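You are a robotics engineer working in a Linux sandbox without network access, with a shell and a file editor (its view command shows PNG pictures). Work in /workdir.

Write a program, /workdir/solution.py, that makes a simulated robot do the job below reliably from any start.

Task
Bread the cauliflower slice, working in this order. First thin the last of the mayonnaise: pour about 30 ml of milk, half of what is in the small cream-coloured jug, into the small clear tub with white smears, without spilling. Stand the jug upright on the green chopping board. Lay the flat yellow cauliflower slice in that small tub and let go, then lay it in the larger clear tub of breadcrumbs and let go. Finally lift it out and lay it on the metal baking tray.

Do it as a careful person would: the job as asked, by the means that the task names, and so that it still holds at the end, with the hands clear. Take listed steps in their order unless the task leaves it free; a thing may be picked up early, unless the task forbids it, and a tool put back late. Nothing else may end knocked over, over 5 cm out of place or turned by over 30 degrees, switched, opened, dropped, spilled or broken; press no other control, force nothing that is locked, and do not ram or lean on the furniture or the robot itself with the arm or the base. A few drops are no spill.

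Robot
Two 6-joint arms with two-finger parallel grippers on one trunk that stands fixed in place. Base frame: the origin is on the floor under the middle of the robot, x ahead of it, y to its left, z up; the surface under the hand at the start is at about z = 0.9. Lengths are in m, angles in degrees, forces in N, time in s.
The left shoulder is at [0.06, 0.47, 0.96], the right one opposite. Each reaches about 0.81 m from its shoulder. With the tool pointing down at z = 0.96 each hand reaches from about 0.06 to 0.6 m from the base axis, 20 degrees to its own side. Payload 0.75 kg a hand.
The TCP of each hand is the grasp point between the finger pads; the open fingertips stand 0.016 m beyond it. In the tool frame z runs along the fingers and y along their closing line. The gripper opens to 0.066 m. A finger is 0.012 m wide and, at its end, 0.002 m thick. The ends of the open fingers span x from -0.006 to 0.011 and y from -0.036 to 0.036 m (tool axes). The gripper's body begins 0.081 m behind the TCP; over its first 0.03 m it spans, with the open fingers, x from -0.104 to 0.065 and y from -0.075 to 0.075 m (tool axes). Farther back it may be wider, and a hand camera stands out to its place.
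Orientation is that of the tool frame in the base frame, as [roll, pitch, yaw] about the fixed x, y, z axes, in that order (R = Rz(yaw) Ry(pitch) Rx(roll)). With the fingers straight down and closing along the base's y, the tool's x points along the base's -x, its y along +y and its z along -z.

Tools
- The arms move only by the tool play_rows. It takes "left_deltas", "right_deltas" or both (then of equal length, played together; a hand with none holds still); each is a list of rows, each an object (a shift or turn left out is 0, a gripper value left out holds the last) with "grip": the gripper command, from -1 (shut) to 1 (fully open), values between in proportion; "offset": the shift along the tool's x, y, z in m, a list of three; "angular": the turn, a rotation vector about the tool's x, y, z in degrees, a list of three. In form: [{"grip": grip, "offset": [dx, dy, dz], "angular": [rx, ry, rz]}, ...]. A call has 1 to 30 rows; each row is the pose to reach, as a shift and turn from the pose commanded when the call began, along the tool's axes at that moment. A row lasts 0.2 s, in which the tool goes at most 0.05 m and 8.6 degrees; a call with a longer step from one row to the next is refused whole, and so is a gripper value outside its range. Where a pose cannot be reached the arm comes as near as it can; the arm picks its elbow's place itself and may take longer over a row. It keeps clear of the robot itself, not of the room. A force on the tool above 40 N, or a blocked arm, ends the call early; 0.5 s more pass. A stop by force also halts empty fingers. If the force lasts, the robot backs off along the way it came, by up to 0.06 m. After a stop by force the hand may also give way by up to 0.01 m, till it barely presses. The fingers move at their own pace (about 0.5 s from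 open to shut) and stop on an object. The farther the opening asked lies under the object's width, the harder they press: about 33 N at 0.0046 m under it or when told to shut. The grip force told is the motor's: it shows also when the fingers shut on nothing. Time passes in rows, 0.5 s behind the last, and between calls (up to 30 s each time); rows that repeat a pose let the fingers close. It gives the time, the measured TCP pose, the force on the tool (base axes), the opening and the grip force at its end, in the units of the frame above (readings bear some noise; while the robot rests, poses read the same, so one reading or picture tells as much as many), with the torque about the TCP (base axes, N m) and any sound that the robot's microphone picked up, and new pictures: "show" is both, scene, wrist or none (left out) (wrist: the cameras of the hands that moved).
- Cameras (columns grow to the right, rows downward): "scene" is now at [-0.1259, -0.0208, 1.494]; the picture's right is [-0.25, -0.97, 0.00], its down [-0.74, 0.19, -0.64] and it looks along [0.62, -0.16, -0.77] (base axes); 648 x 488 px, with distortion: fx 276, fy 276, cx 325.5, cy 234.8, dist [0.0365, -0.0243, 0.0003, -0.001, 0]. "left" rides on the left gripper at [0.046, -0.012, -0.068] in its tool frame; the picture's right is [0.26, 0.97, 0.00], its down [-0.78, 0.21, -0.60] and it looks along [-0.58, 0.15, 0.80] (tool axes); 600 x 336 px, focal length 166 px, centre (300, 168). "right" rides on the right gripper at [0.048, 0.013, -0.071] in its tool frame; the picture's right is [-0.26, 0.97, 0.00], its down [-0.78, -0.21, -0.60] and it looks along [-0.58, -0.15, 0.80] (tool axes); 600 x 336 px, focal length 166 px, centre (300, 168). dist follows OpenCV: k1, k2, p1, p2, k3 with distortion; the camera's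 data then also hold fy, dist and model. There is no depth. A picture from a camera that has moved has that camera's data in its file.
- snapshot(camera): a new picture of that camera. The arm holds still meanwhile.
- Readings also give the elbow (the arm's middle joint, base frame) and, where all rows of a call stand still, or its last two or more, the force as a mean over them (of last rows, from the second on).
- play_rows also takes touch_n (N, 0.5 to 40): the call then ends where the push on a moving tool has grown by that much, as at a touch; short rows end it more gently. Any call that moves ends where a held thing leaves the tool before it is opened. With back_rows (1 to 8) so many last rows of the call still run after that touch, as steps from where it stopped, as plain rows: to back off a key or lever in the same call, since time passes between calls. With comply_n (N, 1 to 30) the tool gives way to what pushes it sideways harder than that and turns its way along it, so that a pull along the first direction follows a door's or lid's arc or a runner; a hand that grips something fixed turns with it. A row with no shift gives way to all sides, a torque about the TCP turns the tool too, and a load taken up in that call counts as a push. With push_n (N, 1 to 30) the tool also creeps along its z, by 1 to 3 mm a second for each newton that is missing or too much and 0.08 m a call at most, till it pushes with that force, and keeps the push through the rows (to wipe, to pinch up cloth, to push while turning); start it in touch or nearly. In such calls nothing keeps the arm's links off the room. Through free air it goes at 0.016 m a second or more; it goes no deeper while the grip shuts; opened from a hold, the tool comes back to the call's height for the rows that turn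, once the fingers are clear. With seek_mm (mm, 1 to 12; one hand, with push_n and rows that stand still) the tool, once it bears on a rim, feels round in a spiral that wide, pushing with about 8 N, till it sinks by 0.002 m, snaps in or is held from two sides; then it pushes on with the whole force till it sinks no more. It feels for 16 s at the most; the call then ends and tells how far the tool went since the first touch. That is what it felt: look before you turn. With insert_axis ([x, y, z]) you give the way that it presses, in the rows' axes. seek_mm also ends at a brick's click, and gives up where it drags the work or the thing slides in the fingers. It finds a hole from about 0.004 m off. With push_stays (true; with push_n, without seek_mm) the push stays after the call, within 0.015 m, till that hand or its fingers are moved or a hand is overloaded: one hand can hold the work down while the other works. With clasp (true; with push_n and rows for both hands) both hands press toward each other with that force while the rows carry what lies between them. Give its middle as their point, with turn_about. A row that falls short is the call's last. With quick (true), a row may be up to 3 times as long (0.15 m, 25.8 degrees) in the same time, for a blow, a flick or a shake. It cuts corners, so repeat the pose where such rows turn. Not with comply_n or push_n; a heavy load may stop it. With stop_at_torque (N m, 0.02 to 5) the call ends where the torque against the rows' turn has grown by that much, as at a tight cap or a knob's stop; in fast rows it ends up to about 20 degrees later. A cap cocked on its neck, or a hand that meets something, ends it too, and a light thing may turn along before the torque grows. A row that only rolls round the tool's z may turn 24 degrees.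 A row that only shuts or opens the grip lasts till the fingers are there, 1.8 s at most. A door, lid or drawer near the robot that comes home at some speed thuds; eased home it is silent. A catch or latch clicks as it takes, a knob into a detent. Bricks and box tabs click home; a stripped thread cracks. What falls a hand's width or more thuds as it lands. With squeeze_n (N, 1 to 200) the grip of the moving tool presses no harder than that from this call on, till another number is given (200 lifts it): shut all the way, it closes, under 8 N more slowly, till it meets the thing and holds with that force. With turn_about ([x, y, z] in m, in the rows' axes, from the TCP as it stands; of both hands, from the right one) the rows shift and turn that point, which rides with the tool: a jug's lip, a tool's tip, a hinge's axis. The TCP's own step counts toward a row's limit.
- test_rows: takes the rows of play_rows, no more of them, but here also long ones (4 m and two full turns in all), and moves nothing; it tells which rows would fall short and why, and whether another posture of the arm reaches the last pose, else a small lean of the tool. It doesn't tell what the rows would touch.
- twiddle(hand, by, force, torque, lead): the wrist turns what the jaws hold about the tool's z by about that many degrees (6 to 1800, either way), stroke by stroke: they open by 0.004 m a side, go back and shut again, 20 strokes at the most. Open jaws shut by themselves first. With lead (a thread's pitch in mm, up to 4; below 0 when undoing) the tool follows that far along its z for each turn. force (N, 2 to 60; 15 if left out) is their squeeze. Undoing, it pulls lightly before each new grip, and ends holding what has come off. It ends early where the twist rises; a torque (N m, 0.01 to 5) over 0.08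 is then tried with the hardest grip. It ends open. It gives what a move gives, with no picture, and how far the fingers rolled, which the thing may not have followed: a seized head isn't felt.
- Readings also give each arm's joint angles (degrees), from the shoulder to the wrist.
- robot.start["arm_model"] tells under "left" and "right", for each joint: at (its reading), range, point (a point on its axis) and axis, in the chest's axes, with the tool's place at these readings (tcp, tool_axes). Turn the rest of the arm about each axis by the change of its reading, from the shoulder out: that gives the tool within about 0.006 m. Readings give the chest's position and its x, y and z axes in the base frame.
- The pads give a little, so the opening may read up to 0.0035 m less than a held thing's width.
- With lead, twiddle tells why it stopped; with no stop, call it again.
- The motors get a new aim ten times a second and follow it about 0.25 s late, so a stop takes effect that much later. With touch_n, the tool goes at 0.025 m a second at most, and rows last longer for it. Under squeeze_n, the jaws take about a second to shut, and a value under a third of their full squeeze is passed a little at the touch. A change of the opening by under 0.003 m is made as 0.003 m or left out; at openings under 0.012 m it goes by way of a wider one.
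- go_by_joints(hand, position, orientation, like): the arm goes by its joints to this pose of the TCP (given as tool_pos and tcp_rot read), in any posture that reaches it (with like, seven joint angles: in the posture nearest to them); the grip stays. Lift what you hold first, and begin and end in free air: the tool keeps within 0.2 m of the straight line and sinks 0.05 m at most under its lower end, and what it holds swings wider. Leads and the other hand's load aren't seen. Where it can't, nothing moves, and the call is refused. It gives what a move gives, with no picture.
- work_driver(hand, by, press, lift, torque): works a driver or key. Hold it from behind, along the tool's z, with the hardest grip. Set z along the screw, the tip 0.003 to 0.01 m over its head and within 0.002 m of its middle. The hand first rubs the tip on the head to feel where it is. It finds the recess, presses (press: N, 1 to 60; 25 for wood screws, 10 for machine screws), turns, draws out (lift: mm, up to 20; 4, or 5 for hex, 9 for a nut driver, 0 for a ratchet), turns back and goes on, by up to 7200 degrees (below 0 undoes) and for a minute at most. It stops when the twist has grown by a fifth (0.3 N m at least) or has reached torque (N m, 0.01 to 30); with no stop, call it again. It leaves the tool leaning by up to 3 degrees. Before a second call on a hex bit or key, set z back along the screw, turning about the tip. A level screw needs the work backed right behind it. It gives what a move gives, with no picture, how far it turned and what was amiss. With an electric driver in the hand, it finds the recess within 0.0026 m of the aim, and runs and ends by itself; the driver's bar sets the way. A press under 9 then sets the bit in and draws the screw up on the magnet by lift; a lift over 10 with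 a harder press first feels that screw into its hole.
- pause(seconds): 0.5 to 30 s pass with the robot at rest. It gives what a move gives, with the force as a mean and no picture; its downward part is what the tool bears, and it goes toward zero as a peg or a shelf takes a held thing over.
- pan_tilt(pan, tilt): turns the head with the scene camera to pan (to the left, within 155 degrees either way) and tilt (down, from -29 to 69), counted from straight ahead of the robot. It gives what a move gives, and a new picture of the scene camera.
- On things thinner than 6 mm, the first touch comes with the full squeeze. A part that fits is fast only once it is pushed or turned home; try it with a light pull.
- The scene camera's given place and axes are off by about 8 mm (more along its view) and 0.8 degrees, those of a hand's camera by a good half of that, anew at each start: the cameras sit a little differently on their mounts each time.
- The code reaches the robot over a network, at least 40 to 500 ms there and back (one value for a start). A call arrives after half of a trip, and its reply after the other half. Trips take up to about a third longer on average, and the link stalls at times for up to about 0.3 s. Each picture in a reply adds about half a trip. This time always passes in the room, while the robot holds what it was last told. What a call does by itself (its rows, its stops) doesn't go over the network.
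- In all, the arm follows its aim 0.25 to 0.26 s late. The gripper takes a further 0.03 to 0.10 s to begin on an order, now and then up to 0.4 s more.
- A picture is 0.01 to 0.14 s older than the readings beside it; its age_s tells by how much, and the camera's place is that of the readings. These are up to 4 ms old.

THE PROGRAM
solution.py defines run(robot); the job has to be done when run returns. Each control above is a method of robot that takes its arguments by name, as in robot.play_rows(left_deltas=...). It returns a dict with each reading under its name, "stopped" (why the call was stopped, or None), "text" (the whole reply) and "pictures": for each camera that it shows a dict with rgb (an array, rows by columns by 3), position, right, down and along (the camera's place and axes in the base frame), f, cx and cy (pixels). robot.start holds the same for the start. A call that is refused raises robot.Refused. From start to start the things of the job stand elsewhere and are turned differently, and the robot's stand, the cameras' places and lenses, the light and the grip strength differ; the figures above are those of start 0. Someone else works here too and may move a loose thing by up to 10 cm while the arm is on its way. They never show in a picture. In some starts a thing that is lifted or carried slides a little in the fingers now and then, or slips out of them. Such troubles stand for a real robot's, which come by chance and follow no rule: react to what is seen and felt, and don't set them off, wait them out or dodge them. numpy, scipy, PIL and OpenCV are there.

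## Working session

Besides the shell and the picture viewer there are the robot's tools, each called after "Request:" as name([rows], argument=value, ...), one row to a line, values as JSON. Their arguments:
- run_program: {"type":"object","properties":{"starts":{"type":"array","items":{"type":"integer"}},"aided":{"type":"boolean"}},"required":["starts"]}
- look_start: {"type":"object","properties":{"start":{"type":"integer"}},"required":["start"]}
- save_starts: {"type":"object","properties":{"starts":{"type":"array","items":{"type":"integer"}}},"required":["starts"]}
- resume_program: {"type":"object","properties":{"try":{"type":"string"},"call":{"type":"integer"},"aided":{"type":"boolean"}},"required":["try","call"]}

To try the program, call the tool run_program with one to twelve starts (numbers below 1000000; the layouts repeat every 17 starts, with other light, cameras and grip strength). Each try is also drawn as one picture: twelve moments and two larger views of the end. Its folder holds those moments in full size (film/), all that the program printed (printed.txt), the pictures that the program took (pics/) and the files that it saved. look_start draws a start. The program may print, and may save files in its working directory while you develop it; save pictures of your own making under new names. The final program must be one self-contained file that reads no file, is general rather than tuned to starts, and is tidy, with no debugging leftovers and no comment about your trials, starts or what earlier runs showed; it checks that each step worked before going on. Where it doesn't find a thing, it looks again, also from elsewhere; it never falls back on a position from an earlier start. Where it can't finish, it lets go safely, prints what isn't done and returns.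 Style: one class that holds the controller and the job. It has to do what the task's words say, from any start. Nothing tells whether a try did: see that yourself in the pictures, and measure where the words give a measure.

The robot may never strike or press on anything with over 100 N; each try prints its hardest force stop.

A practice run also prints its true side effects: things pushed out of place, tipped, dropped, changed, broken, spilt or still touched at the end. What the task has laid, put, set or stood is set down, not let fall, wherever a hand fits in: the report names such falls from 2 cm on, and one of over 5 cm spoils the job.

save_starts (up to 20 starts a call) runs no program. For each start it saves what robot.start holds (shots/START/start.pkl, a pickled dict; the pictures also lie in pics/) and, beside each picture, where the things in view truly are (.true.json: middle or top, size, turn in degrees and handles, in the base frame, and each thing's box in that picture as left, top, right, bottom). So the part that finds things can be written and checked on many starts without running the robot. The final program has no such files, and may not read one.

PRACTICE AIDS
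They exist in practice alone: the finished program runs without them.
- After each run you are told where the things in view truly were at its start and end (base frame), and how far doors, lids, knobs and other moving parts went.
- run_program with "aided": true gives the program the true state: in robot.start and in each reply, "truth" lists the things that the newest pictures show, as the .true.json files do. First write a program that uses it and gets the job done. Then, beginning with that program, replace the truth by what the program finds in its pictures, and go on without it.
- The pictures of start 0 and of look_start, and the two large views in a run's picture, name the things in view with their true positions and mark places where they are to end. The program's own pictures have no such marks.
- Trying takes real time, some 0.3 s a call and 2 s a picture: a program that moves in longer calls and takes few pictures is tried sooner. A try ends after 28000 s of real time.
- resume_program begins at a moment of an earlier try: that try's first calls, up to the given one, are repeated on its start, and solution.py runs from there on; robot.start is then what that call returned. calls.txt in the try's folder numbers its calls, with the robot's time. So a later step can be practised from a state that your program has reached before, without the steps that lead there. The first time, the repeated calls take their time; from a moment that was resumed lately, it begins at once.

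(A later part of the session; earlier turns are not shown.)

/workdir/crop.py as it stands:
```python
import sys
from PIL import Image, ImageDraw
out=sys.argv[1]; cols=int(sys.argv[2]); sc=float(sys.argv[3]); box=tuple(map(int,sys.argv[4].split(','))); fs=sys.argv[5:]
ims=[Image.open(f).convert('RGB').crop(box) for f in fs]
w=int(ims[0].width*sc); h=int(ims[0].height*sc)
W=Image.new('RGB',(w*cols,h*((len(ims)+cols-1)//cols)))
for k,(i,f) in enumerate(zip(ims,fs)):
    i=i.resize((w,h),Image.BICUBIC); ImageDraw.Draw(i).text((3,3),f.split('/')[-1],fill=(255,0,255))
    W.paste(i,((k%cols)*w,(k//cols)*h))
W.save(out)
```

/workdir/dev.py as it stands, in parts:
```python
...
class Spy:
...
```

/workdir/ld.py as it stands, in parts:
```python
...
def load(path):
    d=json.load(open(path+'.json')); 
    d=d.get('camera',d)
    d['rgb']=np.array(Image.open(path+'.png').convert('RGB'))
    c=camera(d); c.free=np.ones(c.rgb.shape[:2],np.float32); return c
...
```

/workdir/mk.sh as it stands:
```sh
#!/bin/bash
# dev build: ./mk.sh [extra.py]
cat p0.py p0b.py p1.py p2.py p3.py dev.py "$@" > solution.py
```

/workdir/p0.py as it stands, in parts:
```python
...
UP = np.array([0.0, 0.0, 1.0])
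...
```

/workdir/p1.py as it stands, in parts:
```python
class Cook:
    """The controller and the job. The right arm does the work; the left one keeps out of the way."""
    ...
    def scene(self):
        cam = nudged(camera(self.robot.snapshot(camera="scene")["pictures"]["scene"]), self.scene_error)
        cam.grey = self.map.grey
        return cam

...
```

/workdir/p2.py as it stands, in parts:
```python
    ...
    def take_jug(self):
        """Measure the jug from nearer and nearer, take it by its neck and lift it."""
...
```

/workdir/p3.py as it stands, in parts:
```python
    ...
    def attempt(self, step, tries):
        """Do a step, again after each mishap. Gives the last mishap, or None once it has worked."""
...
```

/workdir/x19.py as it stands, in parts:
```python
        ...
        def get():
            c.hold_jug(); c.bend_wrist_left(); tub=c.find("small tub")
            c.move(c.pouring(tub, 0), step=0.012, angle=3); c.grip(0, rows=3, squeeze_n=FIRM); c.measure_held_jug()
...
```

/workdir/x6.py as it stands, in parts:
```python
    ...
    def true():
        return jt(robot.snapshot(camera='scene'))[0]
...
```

Request:
run_program(starts=[60,61,75,93,101,104,107,111])

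```text
start 60: the program ran to its end; ended at 196 s after 114 calls; force stops 0; side effects: milk jug tipped; spilled 35 ml or g; milk jug is still touched; something was spilt; picture: runs/052_start60/film.png
truly, at the start (base frame, m): milk jug middle [0.518, -0.14, 0.95], turned 0.0 degrees; mayonnaise tub middle [0.424, -0.279, 0.92], turned 173.0 degrees; chopping board top [0.488, 0.159, 0.907], turned 2.0 degrees; narrow cauliflower slice middle [0.283, -0.084, 0.908], turned -25.0 degrees; mayo tub top [0.424, -0.279, 0.904], turned 173.0 degrees; crumb tub top [0.332, -0.525, 0.904], turned 173.0 degrees; tray top [0.67, -0.35, 0.904], turned -90.0 degrees; crumb tub middle [0.332, -0.525, 0.926], turned 173.0 degrees; baking tray middle [0.67, -0.35, 0.909], turned -90.0 degrees; top right drawer unit drawer middle [0.459, -0.5, 0.781], slid to 0.0 (shut 0.0, open 0.475); kitchen scale tare button middle [0.534, 0.755, 0.919], slid to -0.0 (shut 0.0, open 0.002); chopping board middle [0.488, 0.159, 0.903], turned 2.0 degrees
truly, at the end (base frame, m): milk jug middle [0.455, -0.098, 1.089], turned 84.0 degrees; mayonnaise tub middle [0.424, -0.279, 0.92], turned 173.0 degrees; chopping board top [0.488, 0.159, 0.907], turned 2.0 degrees; narrow cauliflower slice middle [0.283, -0.084, 0.908], turned -25.0 degrees; mayo tub top [0.424, -0.279, 0.904], turned 173.0 degrees; crumb tub top [0.332, -0.525, 0.904], turned 173.0 degrees; tray top [0.67, -0.35, 0.904], turned -90.0 degrees; herb jar lid middle [0.73, -0.05, 1.028], turned -90.0 degrees; chopping board middle [0.488, 0.159, 0.903], turned 2.0 degrees; herb jar middle [0.73, -0.05, 0.967], turned -90.0 degrees; baking tray middle [0.67, -0.35, 0.909], turned -90.0 degrees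; kitchen scale tare button middle [0.534, 0.755, 0.919], slid to -0.0 (shut 0.0, open 0.002); topping canister lid middle [0.827, -0.021, 1.011], turned -70.0 degrees; grated topping canister middle [0.827, -0.021, 0.956], turned -70.0 degrees; crumb tub middle [0.332, -0.525, 0.926], turned 173.0 degrees
truly, parts that move: top right drawer unit drawer slides from 0 (shut) to 475 (open) mm: 0 at the start, 0 to 0 on the way, 0 at the end; kitchen scale tare button slides from 0 (shut) to 2 (open) mm: -0 at the start, -0 to -0 on the way, -0 at the end; second right drawer unit drawer slides from 0 (shut) to 475 (open) mm: 0 at the start, 0 to 0 on the way, 0 at the end
None
126.4 first drop 74.8 fill 62 last 81.6
None
119.38063460525622 [  38.90738195    4.49116549  123.56352993  -27.24178429  -38.44191043 -104.94957913]

start 61: the program ran to its end; ended at 166 s after 101 calls; force stops 0; side effects: milk jug tipped; spilled 32 ml or g; milk jug is still touched; something was spilt; picture: runs/052_start61/film.png
truly, at the start (base frame, m): milk jug middle [0.518, -0.09, 0.95], turned 0.0 degrees; mayonnaise tub middle [0.313, -0.229, 0.92], turned 95.0 degrees; chopping board top [0.466, 0.17, 0.907], turned 6.0 degrees; narrow cauliflower slice middle [0.344, -0.036, 0.908], turned 127.0 degrees; mayo tub top [0.313, -0.229, 0.904], turned 95.0 degrees; crumb tub top [0.329, -0.487, 0.904], turned 114.0 degrees; tray top [0.67, -0.3, 0.904], turned -90.0 degrees; crumb tub middle [0.329, -0.487, 0.926], turned 114.0 degrees; top right drawer unit drawer middle [0.459, -0.45, 0.781], slid to 0.0 (shut 0.0, open 0.475); baking tray middle [0.67, -0.3, 0.909], turned -90.0 degrees; chopping board middle [0.466, 0.17, 0.903], turned 6.0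 degrees
truly, at the end (base frame, m): milk jug middle [0.348, -0.048, 1.087], turned 86.0 degrees; mayonnaise tub middle [0.313, -0.229, 0.92], turned 95.0 degrees; chopping board top [0.466, 0.17, 0.907], turned 6.0 degrees; narrow cauliflower slice middle [0.344, -0.036, 0.908], turned 127.0 degrees; mayo tub top [0.313, -0.229, 0.904], turned 95.0 degrees; tray top [0.67, -0.3, 0.904], turned -90.0 degrees; chopping board middle [0.466, 0.17, 0.903], turned 6.0 degrees; kitchen scale tare button middle [0.534, 0.805, 0.919], slid to -0.0 (shut 0.0, open 0.002); herb jar lid middle [0.73, 0.0, 1.028], turned -90.0 degrees; herb jar middle [0.73, 0.0, 0.967], turned -90.0 degrees; crumb tub middle [0.329, -0.487, 0.926], turned 114.0 degrees
truly, parts that move: top right drawer unit drawer slides from 0 (shut) to 475 (open) mm: 0 at the start, 0 to 0 on the way, 0 at the end; kitchen scale tare button slides from 0 (shut) to 2 (open) mm: -0 at the start, -0 to -0 on the way, -0 at the end; second right drawer unit drawer slides from 0 (shut) to 475 (open) mm: 0 at the start, 0 to 0 on the way, 0 at the end
None
105.1 first drop 75.2 fill 60 last 82.0
None
119.40550043690544 [  62.46454591   -2.14953417  131.82145034   10.24094329  -41.53160495 -128.71437806]

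start 75: the program crashed; ended at 154 s after 74 calls; force stops 0; side effects: milk jug tipped; picture: runs/052_start75/film.png
truly, at the start (base frame, m): milk jug middle [0.568, -0.14, 0.95], turned 0.0 degrees; mayonnaise tub middle [0.376, -0.294, 0.92], turned 179.0 degrees; chopping board top [0.441, 0.23, 0.907], turned 162.0 degrees; narrow cauliflower slice middle [0.36, -0.097, 0.908], turned 66.0 degrees; mayo tub top [0.376, -0.294, 0.904], turned 179.0 degrees; crumb tub top [0.381, -0.521, 0.904], turned 9.0 degrees; tray top [0.72, -0.35, 0.904], turned -90.0 degrees; crumb tub middle [0.381, -0.521, 0.926], turned 9.0 degrees; chopping board middle [0.441, 0.23, 0.903], turned 162.0 degrees
truly, at the end (base frame, m): milk jug middle [0.606, -0.137, 0.94], turned 23.0 degrees; mayonnaise tub middle [0.376, -0.294, 0.92], turned 179.0 degrees; chopping board top [0.441, 0.23, 0.907], turned 162.0 degrees; narrow cauliflower slice middle [0.36, -0.097, 0.908], turned 66.0 degrees; mayo tub top [0.376, -0.294, 0.904], turned 179.0 degrees; crumb tub top [0.381, -0.521, 0.904], turned 9.0 degrees; tray top [0.72, -0.35, 0.904], turned -90.0 degrees; crumb tub middle [0.381, -0.521, 0.926], turned 9.0 degrees; top right drawer unit drawer middle [0.509, -0.5, 0.781], slid to 0.0 (shut 0.0, open 0.475); kitchen scale tare button middle [0.584, 0.755, 0.919], slid to -0.0 (shut 0.0, open 0.002)
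truly, parts that move: kitchen scale tare button slides from 0 (shut) to 2 (open) mm: -0 at the start, -0 to -0 on the way, -0 at the end; top right drawer unit drawer slides from 0 (shut) to 475 (open) mm: 0 at the start, 0 to 0 on the way, 0 at the end
None
63.7 STOP stopped in row 9 (right hand): the held thing left the tool; the commanded pose is now the measured one [0.9, 1.0, 1.8] 0.039 [ 43.  15.  91. -70.  31.  84.]
64.8 MISHAP the jug is not in the fingers
93.0 MISHAP the jug is nowhere to be seen
124.6 MISHAP the jug is nowhere to be seen
153.4 MISHAP the jug is nowhere to be seen
the jug is nowhere to be seen
Traceback (most recent call last):
  File "solution.py", line 1464, in run
    tub=c.places['small tub']+[0.0,0.17,0]
        ~~~~~~~~^^^^^^^^^^^^^
KeyError: 'small tub'

start 93: the program ran to its end; ended at 213 s after 114 calls; force stops 0; side effects: milk jug tipped; spilled 30 ml or g; milk jug is still touched; something was spilt; picture: runs/052_start93/film.png
truly, at the start (base frame, m): milk jug middle [0.568, -0.09, 0.95], turned 0.0 degrees; mayonnaise tub middle [0.496, -0.221, 0.92], turned -180.0 degrees; chopping board top [0.438, 0.248, 0.907], turned -155.0 degrees; narrow cauliflower slice middle [0.33, -0.052, 0.908], turned -93.0 degrees; mayo tub top [0.496, -0.221, 0.904], turned -180.0 degrees; crumb tub top [0.402, -0.524, 0.904], turned -94.0 degrees; tray top [0.72, -0.3, 0.904], turned -90.0 degrees; chopping board middle [0.438, 0.248, 0.903], turned -155.0 degrees; crumb tub middle [0.402, -0.524, 0.926], turned -94.0 degrees
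truly, at the end (base frame, m): milk jug middle [0.53, -0.042, 1.085], turned 92.0 degrees; mayonnaise tub middle [0.496, -0.221, 0.92], turned -180.0 degrees; chopping board top [0.438, 0.248, 0.907], turned -155.0 degrees; narrow cauliflower slice middle [0.33, -0.052, 0.908], turned -93.0 degrees; mayo tub top [0.496, -0.221, 0.904], turned -180.0 degrees; crumb tub top [0.402, -0.524, 0.904], turned -94.0 degrees; tray top [0.72, -0.3, 0.904], turned -90.0 degrees; herb jar lid middle [0.78, 0.0, 1.028], turned -90.0 degrees; herb jar middle [0.78, 0.0, 0.967], turned -90.0 degrees; chopping board middle [0.438, 0.248, 0.903], turned -155.0 degrees; baking tray middle [0.72, -0.3, 0.909], turned -90.0 degrees; topping canister lid middle [0.877, 0.029, 1.011], turned -70.0 degrees; grated topping canister middle [0.877, 0.029, 0.956], turned -70.0 degrees; kitchen scale tare button middle [0.584, 0.805, 0.919], slid to -0.0 (shut 0.0, open 0.002)
truly, parts that move: kitchen scale tare button slides from 0 (shut) to 2 (open) mm: -0 at the start, -0 to -0 on the way, -0 at the end; top right drawer unit drawer slides from 0 (shut) to 475 (open) mm: 0 at the start, 0 to 0 on the way, 0 at the end; second right drawer unit drawer slides from 0 (shut) to 475 (open) mm: 0 at the start, 0 to 0 on the way, 0 at the end
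None
138.9 first drop 77.8 fill 47 last 85.1
None
119.51985143024075 [ 37.28297342  19.61396252  99.78548159 -48.25073232 -31.3939218  -79.60298845]

start 101: the program ran to its end; ended at 266 s after 159 calls; force stops 0; side effects: milk jug tipped; spilled 33 ml or g; milk jug is still touched; something was spilt; picture: runs/052_start101/film.png
truly, at the start (base frame, m): milk jug middle [0.518, -0.09, 0.95], turned 0.0 degrees; mayonnaise tub middle [0.376, -0.236, 0.92], turned -10.0 degrees; chopping board top [0.403, 0.25, 0.907], turned 99.0 degrees; narrow cauliflower slice middle [0.388, -0.055, 0.908], turned -74.0 degrees; mayo tub top [0.376, -0.236, 0.904], turned -10.0 degrees; crumb tub top [0.354, -0.568, 0.904], turned -91.0 degrees; tray top [0.67, -0.3, 0.904], turned -90.0 degrees; chopping board middle [0.403, 0.25, 0.903], turned 99.0 degrees; crumb tub middle [0.354, -0.568, 0.926], turned -91.0 degrees; top right drawer unit drawer middle [0.459, -0.45, 0.781], slid to 0.0 (shut 0.0, open 0.475)
truly, at the end (base frame, m): milk jug middle [0.419, -0.054, 1.081], turned 72.0 degrees; mayonnaise tub middle [0.376, -0.236, 0.92], turned -10.0 degrees; chopping board top [0.403, 0.25, 0.907], turned 99.0 degrees; narrow cauliflower slice middle [0.388, -0.055, 0.908], turned -74.0 degrees; tray top [0.67, -0.3, 0.904], turned -90.0 degrees; chopping board middle [0.403, 0.25, 0.903], turned 99.0 degrees; herb jar lid middle [0.73, 0.0, 1.028], turned -90.0 degrees; herb jar middle [0.73, 0.0, 0.967], turned -90.0 degrees; baking tray middle [0.67, -0.3, 0.909], turned -90.0 degrees
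truly, parts that move: top right drawer unit drawer slides from 0 (shut) to 475 (open) mm: 0 at the start, 0 to 0 on the way, 0 at the end; second right drawer unit drawer slides from 0 (shut) to 475 (open) mm: 0 at the start, 0 to 0 on the way, 0 at the end
None
86.5 MISHAP the jug doesn't sit well in the fingers
199.7 first drop 74.9 fill 61 last 81.8
None
119.07278828907522 [  52.37640554    3.39290559  125.71166153    7.75104309  -40.45818306 -124.66817462]

start 104: the program ran to its end; ended at 180 s after 117 calls; force stops 0; side effects: milk jug tipped; spilled 33 ml or g; milk jug is still touched; something was spilt; picture: runs/052_start104/film.png
truly, at the start (base frame, m): milk jug middle [0.518, -0.14, 0.95], turned 0.0 degrees; mayonnaise tub middle [0.42, -0.27, 0.92], turned -90.0 degrees; chopping board top [0.42, 0.222, 0.907], turned -140.0 degrees; narrow cauliflower slice middle [0.354, -0.041, 0.908], turned -116.0 degrees; mayo tub top [0.42, -0.27, 0.904], turned -90.0 degrees; crumb tub top [0.323, -0.532, 0.904], turned 1.0 degrees; tray top [0.67, -0.35, 0.904], turned -90.0 degrees; crumb tub middle [0.323, -0.532, 0.926], turned 1.0 degrees; chopping board middle [0.42, 0.222, 0.903], turned -140.0 degrees; kitchen scale tare button middle [0.534, 0.755, 0.919], slid to -0.0 (shut 0.0, open 0.002)
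truly, at the end (base frame, m): milk jug middle [0.451, -0.091, 1.085], turned 79.0 degrees; mayonnaise tub middle [0.42, -0.27, 0.92], turned -90.0 degrees; chopping board top [0.42, 0.222, 0.907], turned -140.0 degrees; narrow cauliflower slice middle [0.354, -0.041, 0.908], turned -116.0 degrees; mayo tub top [0.42, -0.27, 0.904], turned -90.0 degrees; crumb tub top [0.323, -0.532, 0.904], turned 1.0 degrees; tray top [0.67, -0.35, 0.904], turned -90.0 degrees; herb jar lid middle [0.73, -0.05, 1.028], turned -90.0 degrees; herb jar middle [0.73, -0.05, 0.967], turned -90.0 degrees; chopping board middle [0.42, 0.222, 0.903], turned -140.0 degrees; kitchen scale tare button middle [0.534, 0.755, 0.919], slid to -0.0 (shut 0.0, open 0.002); baking tray middle [0.67, -0.35, 0.909], turned -90.0 degrees; topping canister lid middle [0.827, -0.022, 1.011], turned -70.0 degrees; grated topping canister middle [0.827, -0.022, 0.956], turned -70.0 degrees
truly, parts that move: kitchen scale tare button slides from 0 (shut) to 2 (open) mm: -0 at the start, -0 to -0 on the way, -0 at the end; top right drawer unit drawer slides from 0 (shut) to 475 (open) mm: 0 at the start, 0 to 0 on the way, 0 at the end; second right drawer unit drawer slides from 0 (shut) to 475 (open) mm: 0 at the start, 0 to 0 on the way, 0 at the end
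None
117.7 first drop 75.6 fill 58 last 82.5
None
119.2211566260597 [  42.80416574    3.74931413  124.84824731  -16.91134759  -40.02375046 -109.60243461]

start 107: the program ran to its end; ended at 175 s after 110 calls; force stops 0; side effects: milk jug tipped; spilled 32 ml or g; milk jug is still touched; something was spilt; picture: runs/052_start107/film.png
truly, at the start (base frame, m): milk jug middle [0.568, -0.14, 0.95], turned 0.0 degrees; mayonnaise tub middle [0.419, -0.281, 0.92], turned 177.0 degrees; chopping board top [0.403, 0.205, 0.907], turned 82.0 degrees; narrow cauliflower slice middle [0.338, -0.113, 0.908], turned -108.0 degrees; mayo tub top [0.419, -0.281, 0.904], turned 177.0 degrees; crumb tub top [0.383, -0.527, 0.904], turned -1.0 degrees; tray top [0.72, -0.35, 0.904], turned -90.0 degrees; crumb tub middle [0.383, -0.527, 0.926], turned -1.0 degrees; chopping board middle [0.403, 0.205, 0.903], turned 82.0 degrees
truly, at the end (base frame, m): milk jug middle [0.457, -0.102, 1.086], turned 80.0 degrees; mayonnaise tub middle [0.419, -0.281, 0.92], turned 177.0 degrees; chopping board top [0.403, 0.205, 0.907], turned 82.0 degrees; narrow cauliflower slice middle [0.338, -0.113, 0.908], turned -108.0 degrees; mayo tub top [0.419, -0.281, 0.904], turned 177.0 degrees; crumb tub top [0.383, -0.527, 0.904], turned -1.0 degrees; tray top [0.72, -0.35, 0.904], turned -90.0 degrees; chopping board middle [0.403, 0.205, 0.903], turned 82.0 degrees; herb jar lid middle [0.78, -0.05, 1.028], turned -90.0 degrees; herb jar middle [0.78, -0.05, 0.967], turned -90.0 degrees; baking tray middle [0.72, -0.35, 0.909], turned -90.0 degrees; kitchen scale tare button middle [0.584, 0.755, 0.919], slid to -0.0 (shut 0.0, open 0.002); crumb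 tub middle [0.383, -0.527, 0.926], turned -1.0 degrees
truly, parts that move: kitchen scale tare button slides from 0 (shut) to 2 (open) mm: -0 at the start, -0 to -0 on the way, -0 at the end; top right drawer unit drawer slides from 0 (shut) to 475 (open) mm: 0 at the start, 0 to 0 on the way, 0 at the end; second right drawer unit drawer slides from 0 (shut) to 475 (open) mm: 0 at the start, 0 to 0 on the way, 0 at the end
None
113.7 first drop 76.3 fill 55 last 83.2
None
119.3583076989509 [  42.24517578    3.24505396  125.9005028   -21.74256645  -42.68837181 -104.65380105]

start 111: the program ran to its end; ended at 234 s after 137 calls; force stops 0; side effects: milk jug tipped; spilled 31 ml or g; milk jug is still touched; something was spilt; picture: runs/052_start111/film.png
truly, at the start (base frame, m): milk jug middle [0.518, -0.14, 0.95], turned 0.0 degrees; mayonnaise tub middle [0.424, -0.279, 0.92], turned 173.0 degrees; chopping board top [0.488, 0.159, 0.907], turned 2.0 degrees; narrow cauliflower slice middle [0.283, -0.084, 0.908], turned -25.0 degrees; mayo tub top [0.424, -0.279, 0.904], turned 173.0 degrees; crumb tub top [0.332, -0.525, 0.904], turned 173.0 degrees; tray top [0.67, -0.35, 0.904], turned -90.0 degrees; crumb tub middle [0.332, -0.525, 0.926], turned 173.0 degrees; top right drawer unit drawer middle [0.459, -0.5, 0.781], slid to 0.0 (shut 0.0, open 0.475); baking tray middle [0.67, -0.35, 0.909], turned -90.0 degrees; chopping board middle [0.488, 0.159, 0.903], turned 2.0 degrees
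truly, at the end (base frame, m): milk jug middle [0.456, -0.098, 1.092], turned 85.0 degrees; mayonnaise tub middle [0.424, -0.279, 0.92], turned 173.0 degrees; chopping board top [0.488, 0.159, 0.907], turned 2.0 degrees; narrow cauliflower slice middle [0.283, -0.084, 0.908], turned -25.0 degrees; mayo tub top [0.424, -0.279, 0.904], turned 173.0 degrees; crumb tub top [0.332, -0.525, 0.904], turned 173.0 degrees; tray top [0.67, -0.35, 0.904], turned -90.0 degrees; herb jar lid middle [0.73, -0.05, 1.028], turned -90.0 degrees; chopping board middle [0.488, 0.159, 0.903], turned 2.0 degrees; herb jar middle [0.73, -0.05, 0.967], turned -90.0 degrees; baking tray middle [0.67, -0.35, 0.909], turned -90.0 degrees; topping canister lid middle [0.827, -0.021, 1.011], turned -70.0 degrees; grated topping canister middle [0.827, -0.021, 0.956], turned -70.0 degrees; crumb tub middle [0.332, -0.525, 0.926], turned 173.0 degrees
truly, parts that move: top right drawer unit drawer slides from 0 (shut) to 475 (open) mm: 0 at the start, 0 to 0 on the way, 0 at the end; second right drawer unit drawer slides from 0 (shut) to 475 (open) mm: 0 at the start, 0 to 0 on the way, 0 at the end
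None
54.4 STOP stopped in row 7 (right hand): the held thing left the tool; the commanded pose is now the measured one [2.2, 0.8, 0.8] 0.0302 [ 45.   9. 104. -85.  24.  92.]
55.4 MISHAP the jug is not in the fingers
162.7 first drop 75.5 fill 58 last 82.4
None
119.39639361015908 [  39.45045534    4.29009613  123.47950038  -27.27284037  -37.62318184 -104.53974478]
```

```bash
cd /workdir && for s in 75 111; do echo == $s; grep -vE "  it|calib|settled|see small" runs/052_start$s/log.txt | cut -c1-200 | sed -n '1,30p'; sed -n '20,36p' runs/052_start$s/calls.txt | tr '\n' ';'; ls runs/052_start$s/film runs/052_start$s/pics | grep -v json | tr '\n' ' '; done; cat t36.py
```

```text
== 75
5.0 see tray [ 0.679 -0.341 88.116] 0.7
29.2 see jug [  0.55   -0.146 185.465] 0.89
32.3 see jug [ 0.55  -0.145  0.142] 0.85
46.4 jug [ 0.5494 -0.1454  1.7042 -0.0003] 0.83
48.6 jug [ 0.5495 -0.1455  1.5689  0.0003] 0.82
51.5 jug [ 0.5499 -0.1458  1.5218 -0.0002] 0.76
56.6 at [2.5 0.1 0.6] [ 44.  21.  98. -89.  29. 106.]
59.5 grip 0.0605 9.3
63.7 STOP stopped in row 9 (right hand): the held thing left the tool; the commanded pose is now the measured one [0.9, 1.0, 1.8] 0.039 [ 43.  15.  91. -70.  31.  84.]
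64.8 MISHAP the jug is not in the fingers
67.3 see jug [  0.903   0.467 181.203] 0.64
70.9 see jug [  0.604  -0.147 151.066] 0.67
70.9 see jug [  0.94   -0.826 -68.832] 0.41
77.7 see jug [ 0.905  0.468 17.889] 0.58
77.7 see jug [  0.593  -0.143 149.546] 0.51
84.7 see jug [  0.602  -0.147 150.293] 0.6
84.7 see jug [ 0.717 -0.116 15.565] 0.53
93.0 see jug [  0.606  -0.147 151.626] 0.66
93.0 see jug [  0.906  -0.835 -82.53 ] 0.38
93.0 MISHAP the jug is nowhere to be seen
99.3 see jug [ 0.6   -0.146  7.68 ] 0.66
102.8 see jug [ 0.601 -0.146 -4.883] 0.66
102.8 see jug [  0.596  -0.836 156.635] 0.44
109.7 see jug [ 0.905  0.467 20.402] 0.59
109.7 see jug [  0.603  -0.146 -19.426] 0.51
116.1 see jug [  0.605  -0.147 153.228] 0.55
116.1 see jug [ 0.725 -0.117 33.966] 0.51
124.6 see jug [ 0.599 -0.146  8.871] 0.67
124.6 see jug [ 0.115 -0.868 14.952] 0.0
124.6 MISHAP the jug is nowhere to be seen
20 50.5 s play_rows;21 51.5 s play_rows;22 51.9 s snapshot;23 54.7 s play_rows;24 55.6 s play_rows;25 56.6 s play_rows;26 59.5 s play_rows;27 63.7 s play_rows;28 64.8 s go_by_joints;29 66.0 s play_rows;30 67.3 s play_rows;31 67.6 s snapshot;32 70.9 s go_by_joints;33 71.2 s snapshot;34 71.6 s snapshot;35 77.7 s go_by_joints;36 78.0 s snapshot;runs/052_start75/film: 00_0s.png 01_23s.png 02_39s.png 03_56s.png 04_71s.png 05_85s.png 06_99s.png 07_110s.png 08_116s.png 09_129s.png 10_147s.png 11_154s.png  runs/052_start75/pics: 000_left.png 000_right.png 000_scene.png 003_scene.png 005_right.png 008_right.png 011_right.png 014_scene.png 016_right.png 017_scene.png 021_right.png 023_right.png 027_right.png 038_scene.png 040_scene.png 041_right.png 044_scene.png 045_right.png 048_scene.png 049_right.png 052_scene.png 053_right.png 057_scene.png 059_scene.png 060_right.png 063_scene.png 064_right.png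 067_scene.png 068_right.png 072_scene.png 073_right.png 075_scene.png 077_scene.png 078_right.png 080_scene.png 081_right.png 085_scene.png 086_right.png 088_scene.png 089_right.png == 111
4.3 see tray [ 0.662 -0.374 89.613] 0.78
25.2 see jug [  0.504  -0.14  181.478] 0.88
28.3 see jug [ 0.503 -0.14  -0.111] 0.84
40.4 jug [ 0.5066 -0.1408 -0.9659 -0.0011] 0.86
42.5 jug [ 0.5056 -0.1404 -0.9696 -0.0005] 0.83
44.3 jug [ 0.506  -0.1406 -0.7683  0.0003] 0.73
48.3 at [-0.2  0.6  0. ] [  45.   15.  109. -107.   25.  116.]
51.1 grip 0.0595 6.5
54.4 STOP stopped in row 7 (right hand): the held thing left the tool; the commanded pose is now the measured one [2.2, 0.8, 0.8] 0.0302 [ 45.   9. 104. -85.  24.  92.]
55.4 MISHAP the jug is not in the fingers
58.1 see jug [  0.499  -0.14  180.222] 0.86
62.1 see jug [ 0.5   -0.139 -1.711] 0.85
72.4 jug [ 0.5039 -0.141  -1.9909  0.0018] 0.8
74.5 jug [ 0.503  -0.1403 -1.4797  0.0012] 0.8
76.4 jug [ 0.5027 -0.14   -1.3986  0.0018] 0.74
79.2 at [ 0.2  0.  -0.3] [  46.   14.  109. -103.   27.  114.]
82.0 grip 0.0596 7.1
84.6 held [-2.1 -0.5 -7.2] [0.6 2.5 0.7] 0.81
84.6 slid 7.7
90.1 flipped [ 47.  10. 102. -78.  31.  88.] [  25.   12.   99. -108.  -36.   89.] [  25.   12.   99. -108.  -35.   89.]
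97.0 firm 0.0587 22.9
97.0 held [-0.  -0.2  0.2] [ 0.  -0.4  0.1] 0.8
97.0 slid 7.5
111.9 held [-0.2  0.1  0.2] [ 0.  -0.3 -0.3] 0.65
111.9 floor 49.4 1.298 1.3
127.2 floor 62.3 1.299 1.29
129.9 floor 63.3 1.296 1.29
132.6 floor 64.3 1.297 1.3
135.3 floor 65.5 1.296 1.3
137.6 floor 66.5 1.298 1.3
20 44.3 s play_rows;21 44.6 s snapshot;22 47.2 s play_rows;23 48.3 s play_rows;24 51.1 s play_rows;25 54.4 s play_rows;26 55.4 s go_by_joints;27 56.8 s play_rows;28 58.1 s play_rows;29 58.3 s snapshot;30 62.1 s go_by_joints;31 62.4 s snapshot;32 65.3 s snapshot;33 70.6 s play_rows;34 72.4 s play_rows;35 72.6 s snapshot;36 74.5 s play_rows;runs/052_start111/film: 00_0s.png 01_33s.png 02_57s.png 03_90s.png 04_119s.png 05_133s.png 06_148s.png 07_158s.png 08_172s.png 09_195s.png 10_207s.png 11_234s.png  runs/052_start111/pics: 000_left.png 000_right.png 000_scene.png 003_scene.png 005_right.png 008_right.png 010_right.png 014_scene.png 016_right.png 017_scene.png 021_right.png 023_right.png 026_right.png 036_scene.png 038_right.png 039_scene.png 043_right.png 045_right.png 048_right.png 053_right.png 057_scene.png 061_right.png 075_right.png 076_scene.png 091_scene.png 093_scene.png 095_scene.png 097_scene.png 099_scene.png 101_scene.png 103_scene.png 105_scene.png 107_scene.png 109_scene.png 111_scene.png 113_scene.png 115_scene.png 117_scene.png 119_scene.png 121_scene.png 123_scene.png 125_scene.png 127_scene.png 129_scene.png 131_scene.png 133_scene.png 139_scene.png 140_scene.png 141_scene.png import glob,re
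for f in sorted(glob.glob('runs/0*/log.txt')):
    L=open(f).read().split('\n')
    for i,l in enumerate(L):
        if 'STOP' in l and 'left the tool' in l or ('MISHAP' in l and 'not in the fingers' in l and 'STOP' not in L[i-1]):
            g=max(j for j in range(i) if ' grip ' in L[j]) if any(' grip ' in x for x in L[:i]) else 0
            name='jug' if any('jug is not' in x or 'LIFT' in x for x in L[i:i+3]) else 'slice'
            T=[(j,x) for j,x in enumerate(L) if 'TRUE' in x and name in x.split('[')[0]]
            before=[x for j,x in T if j<=g][-1:] ; mid=[x for j,x in T if g<j<i]; after=[x for j,x in T if i<j<i+6][:1]
            c=lambda x:x[x.index('['):x.rindex('[')]
            print(f[5:-8],name,L[g].split('grip')[1][:14],re.findall(r'row \d+',l),'|',*map(c,before),'->',*map(c,mid+after))
```

View /workdir/runs/052_start75/film.png

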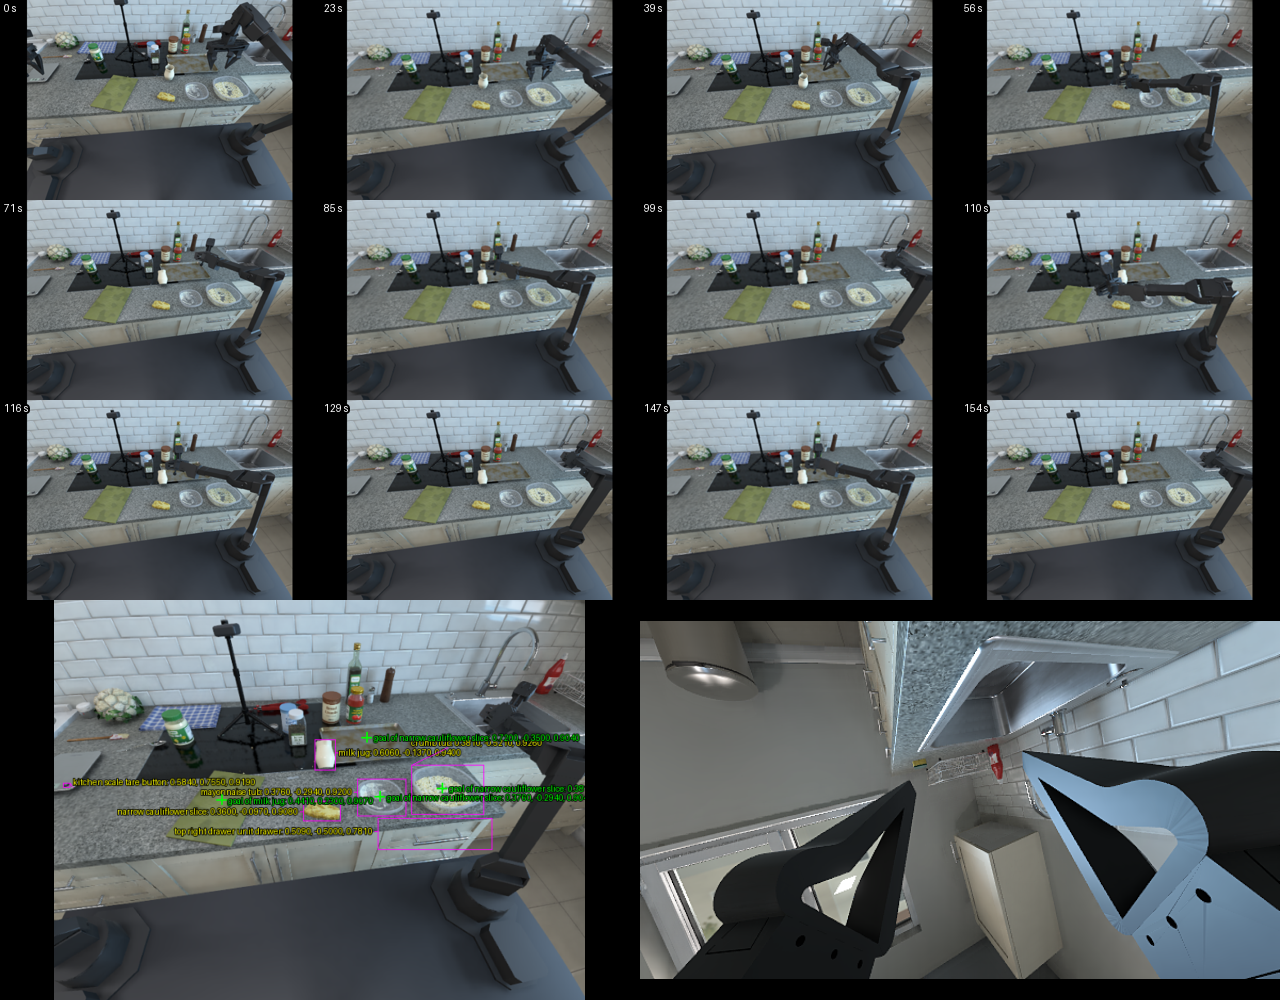

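```bash
cd /workdir && python t36.py | grep " jug "; ls runs/043_start89 runs/048_start93/pics | tr '\n' ' '; grep -E "TRUE milk|STOP|grip|flip|held" runs/048_start93/log.txt | head -20;  python crop.py v/a.png 3 4 290,110,400,200 runs/052_start75/pics/038_scene.png runs/052_start75/pics/048_scene.png runs/052_start75/pics/017_scene.png
```

```text
024_start43 jug  0.0592 23.1 ['row 9'] | [0.49, -0.16, 0.95] -103.0 0  -> [0.491, -0.152, 0.95] -105.0 0 
024_start52 jug  0.0582 33.7 ['row 10'] | [0.478, -0.116, 0.95] -100.0 0  -> [0.484, -0.11, 0.95] -99.0 0 
039_start60 jug  0.0587 33.1 ['row 9'] | [0.518, -0.14, 0.95] 0.0 0  -> [0.509, -0.134, 0.951] 5.0 2  [0.509, -0.136, 0.95] 5.0 0 
048_start93 jug  0.0587 25.0 ['row 8'] | [0.568, -0.09, 0.95] 0.0 0  -> [0.568, -0.09, 1.014] 0.0 0  [0.568, -0.09, 1.01] -4.0 1  [0.695, -0.025, 0.931] -85.0 95  [0.695, -0.025, 0.931] -85.0 96 
052_start111 jug  0.0595 6.5 ['row 7'] | ->
052_start75 jug  0.0605 9.3 ['row 9'] | ->
runs/043_start89: calls.txt film film.png pics printed.txt solution.py  runs/048_start93/pics: 000_left.json 000_left.png 000_right.json 000_right.png 000_scene.json 000_scene.png 003_scene.json 003_scene.png 005_right.json 005_right.png 008_right.json 008_right.png 010_right.json 010_right.png 014_scene.json 014_scene.png 016_right.json 016_right.png 017_scene.json 017_scene.png 021_right.json 021_right.png 023_right.json 023_right.png 025_right.json 025_right.png 030_right.json 030_right.png 035_scene.json 035_scene.png 037_scene.json 037_scene.png 038_right.json 038_right.png 041_scene.json 041_scene.png 042_right.json 042_right.png 045_scene.json 045_scene.png 046_right.json 046_right.png 049_scene.json 049_scene.png 050_right.json 050_right.png 052_scene.json 052_scene.png 054_scene.json 054_scene.png 055_right.json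 055_right.png 058_scene.json 058_scene.png 059_right.json 059_right.png 063_scene.json 063_scene.png 064_right.json 064_right.png 067_scene.json 067_scene.png 068_right.json 068_right.png 070_scene.json 070_scene.png 072_scene.json 072_scene.png 073_right.json 073_right.png 077_scene.json 077_scene.png 078_right.json 078_right.png 080_scene.json 080_scene.png 081_right.json 081_right.png 085_scene.json 085_scene.png 086_right.json 086_right.png 088_scene.json 088_scene.png 090_scene.json 090_scene.png 091_right.json 091_right.png 094_scene.json 094_scene.png 095_right.json 095_right.png 097_scene.json 097_scene.png 098_right.json 098_right.png 101_scene.json 101_scene.png 102_right.json 102_right.png       TRUE milk jug [0.568, -0.09, 0.95] 0.0 0 [0.9, 1.0]
48.8 grip 0.0587 25.0
      TRUE milk jug [0.568, -0.09, 1.014] 0.0 0 [0.964, 1.065]
51.5 held [ 0.7 -0.1 -0.1] [-0.3 -0.6  0.4] 0.81
      TRUE milk jug [0.568, -0.09, 1.01] -4.0 1 [0.959, 1.061]
      TRUE milk jug [0.695, -0.025, 0.931] -85.0 95 [0.874, 0.988]
56.5 STOP stopped in row 8 (right hand): the held thing left the tool; the commanded pose is now the measured one [-1.6, -1.8, 0.6] 0.0 [ 38.  25.  79. -91.  -2.  93.]
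      TRUE milk jug [0.695, -0.025, 0.931] -85.0 96 [0.874, 0.988]
```

View /workdir/v/a.png

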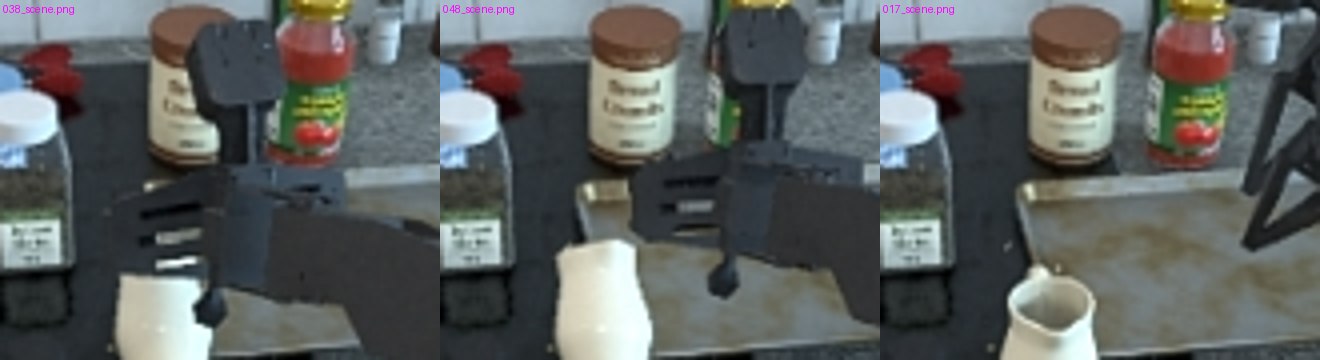

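```bash
cd /workdir && cat runs/043_start89/printed.txt; ls runs/043_start89/pics | grep png | head -30 | tr '\n' ' '; python - <<'E'
import pickle,glob,json
f=sorted(glob.glob('shots/0/pics/*scene.true.json'))[0]
for t in json.load(open(f)) if isinstance(json.load(open(f)),list) else json.load(open(f)).get('things',[]):
    print(t)
E
```

```text
Not done, as the jug is nowhere to be seen: pour the milk into the small tub; stand the jug on the board; lay the slice in the small tub; lay the slice in the breadcrumbs; lay the slice on the tray
000_left.png 000_right.png 000_scene.png 003_scene.png 005_right.png 008_right.png 011_right.png 014_scene.png 016_right.png 017_scene.png 021_right.png 023_right.png 027_right.png 035_scene.png 037_scene.png 038_right.png 042_scene.png 043_right.png 046_scene.png 047_right.png 050_scene.png 051_right.png 055_scene.png 057_scene.png 058_right.png 061_scene.png 062_right.png 066_scene.png 067_right.png 070_scene.png {'name': 'milk jug', 'centre': [0.518, -0.04, 0.95], 'size': [0.115, 0.075, 0.1], 'yaw': 0.0, 'tilt': 0, 'foot_top_z': [0.9, 1.0], 'handles': [[0.571, -0.04, 0.964]], 'box': [268, 172, 295, 214]}
{'name': 'mayonnaise tub', 'centre': [0.42, -0.17, 0.92], 'size': [0.152, 0.149, 0.04], 'yaw': -90.0, 'tilt': 0, 'foot_top_z': [0.9, 0.94], 'box': [304, 191, 360, 233]}
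{'name': 'chopping board', 'top': [0.388, 0.211, 0.907], 'size': [0.28, 0.18], 'yaw': 16.0}
{'name': 'narrow cauliflower slice', 'centre': [0.3, -0.01, 0.908], 'size': [0.119, 0.062, 0.016], 'yaw': 67.0, 'tilt': 0, 'foot_top_z': [0.9, 0.916], 'box': [259, 249, 307, 272]}
{'name': 'mayo tub', 'top': [0.42, -0.17, 0.904], 'size': [0.086, 0.084], 'yaw': -90.0}
{'name': 'crumb tub', 'top': [0.336, -0.48, 0.904], 'size': [0.122, 0.13], 'yaw': -87.0}
{'name': 'tray', 'top': [0.67, -0.25, 0.904], 'size': [0.355, 0.235], 'yaw': -90.0}
{'name': 'crumb tub', 'centre': [0.336, -0.48, 0.926], 'size': [0.202, 0.216, 0.052], 'yaw': -87.0, 'tilt': 0, 'foot_top_z': [0.9, 0.952], 'box': [406, 181, 491, 243]}
{'name': 'chopping board', 'centre': [0.388, 0.211, 0.903], 'size': [0.3, 0.2, 0.007], 'yaw': 16.0, 'tilt': 0, 'foot_top_z': [0.9, 0.907], 'box': [146, 205, 251, 317]}
{'name': 'top right drawer unit drawer', 'centre': [0.459, -0.4, 0.781], 'handles': [[0.212, -0.4, 0.797]], 'moves': 'slides', 'axis': [-1.0, 0.0, 0.0], 'now': 0.0, 'shut_open': [0.0, 0.475], 'box': [354, 248, 485, 295]}
```

```bash
cd /workdir && python crop.py v/a.png 3 2.5 220,110,400,250 runs/043_start89/pics/017_scene.png runs/043_start89/pics/037_scene.png runs/043_start89/pics/050_scene.png runs/048_start93/pics/017_scene.png runs/048_start93/pics/037_scene.png runs/048_start93/pics/049_scene.png; grep -hE "slid|held \[" runs/05[0-2]_*/log.txt | grep held | awk '{gsub(/[\[\]]/," "); if ($5<-2.5) print}'
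```

```text
68.4 held  -3.2 -1.8 -8.    -0.1  1.3 -0.3  0.81
125.0 held  -1.7  0.9 -4.6   0.1 0.  0.1  0.84
63.4 held  -0.7 -0.1 -2.6   -0.  -0.1  0.5  0.83
142.4 held   0.1 -0.4 -3.4    0.4  2.1 -0.2  0.8
268.9 held  -3.5  0.9 -3.2   -0.1 -2.   0.2  0.79
56.0 held  -0.7 -0.1 -2.6   -0.2 -1.7  1.   0.83
66.8 held  -2.6 -1.2 -6.3    0.5  0.8 -0.3  0.7
181.0 held  -3.9 -1.4 -2.7   -0.2 -4.4  0.3  0.71
169.4 held  -4.3 -2.  -3.5   -1.   3.7 -0.   0.74
54.9 held  -1.2  0.  -4.3   -0.5  0.3  0.3  0.83
72.2 held  -1.7 -0.3 -2.8   -0.6 -1.7 -0.5  0.83
67.0 held   -4.2  -1.7 -10.8    0.4 -0.2  0.7  0.78
122.2 held  -0.1 -0.2 -6.8   -0.5 -1.  -0.   0.73
66.6 held  -1.8 -0.3 -3.    -0.1 -1.4  0.2  0.79
84.6 held  -2.1 -0.5 -7.2   0.6 2.5 0.7  0.81
60.1 held  -0.1  0.4 -7.3   -0.5  0.   0.5  0.81
78.7 held  -4.1 -1.  -4.5   -0.  -3.6  0.8  0.56
78.7 held  -6.8 -1.9 -7.9    0.2 -4.3  1.1  0.57
78.7 held   -0.   -3.4 -12.3    0.2 -4.2 -0.   0.37
```

View /workdir/v/a.png

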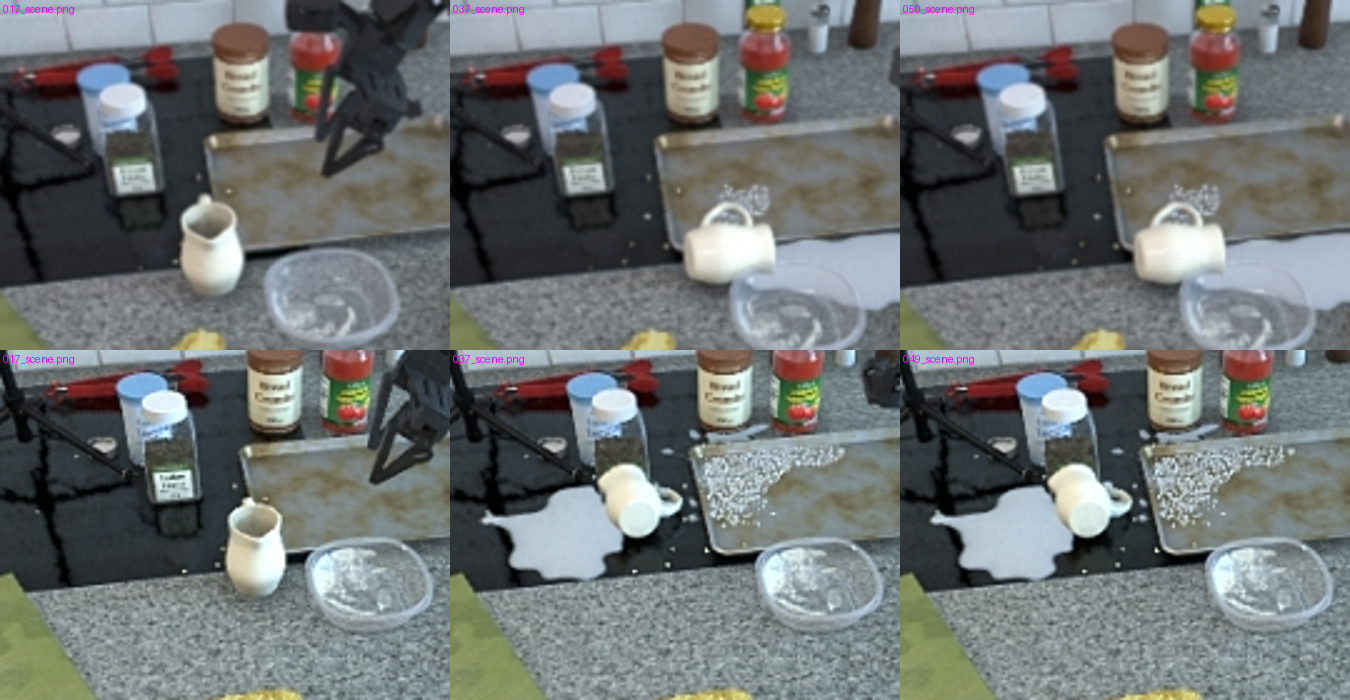

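```bash
cd /workdir && cat > x20.py <<'E'

def run(robot):
    # measuring experiment: where does the jug's weight hang? Hold it 2.5 cm up and ease the squeeze.
    c=Cook(Spy(robot))
    c.attempt(c.survey,2)
    real=c.move
    def low(*poses,**k):
        if c.holds=='jug' and k.get('step')==0.008:
            p,R=poses[0]; poses=[(p-0.04*UP,R)]
        real(*poses,**k)
    c.move=low
    c.take_jug()
    def true():
        r=robot.snapshot(camera='right')
        for t in r['truth']:
            if t['name']=='milk jug': return t['centre'],t['tilt'],t['foot_top_z'],t.get('handles')
    print('held',c.now['right_grip_force'],c.now['right_opening'],true())
    for n in (5.5,4,3,2.5,2,1.5,1):
        c.now=robot.play_rows(right_deltas=[{'grip':-1}]*5,squeeze_n=n)
        robot.pause(seconds=1.5)
        print(n,c.now['right_grip_force'],c.now['right_opening'],c.now['stopped'],true())
E
./mk.sh x20.py
```

```text
(no output)
```

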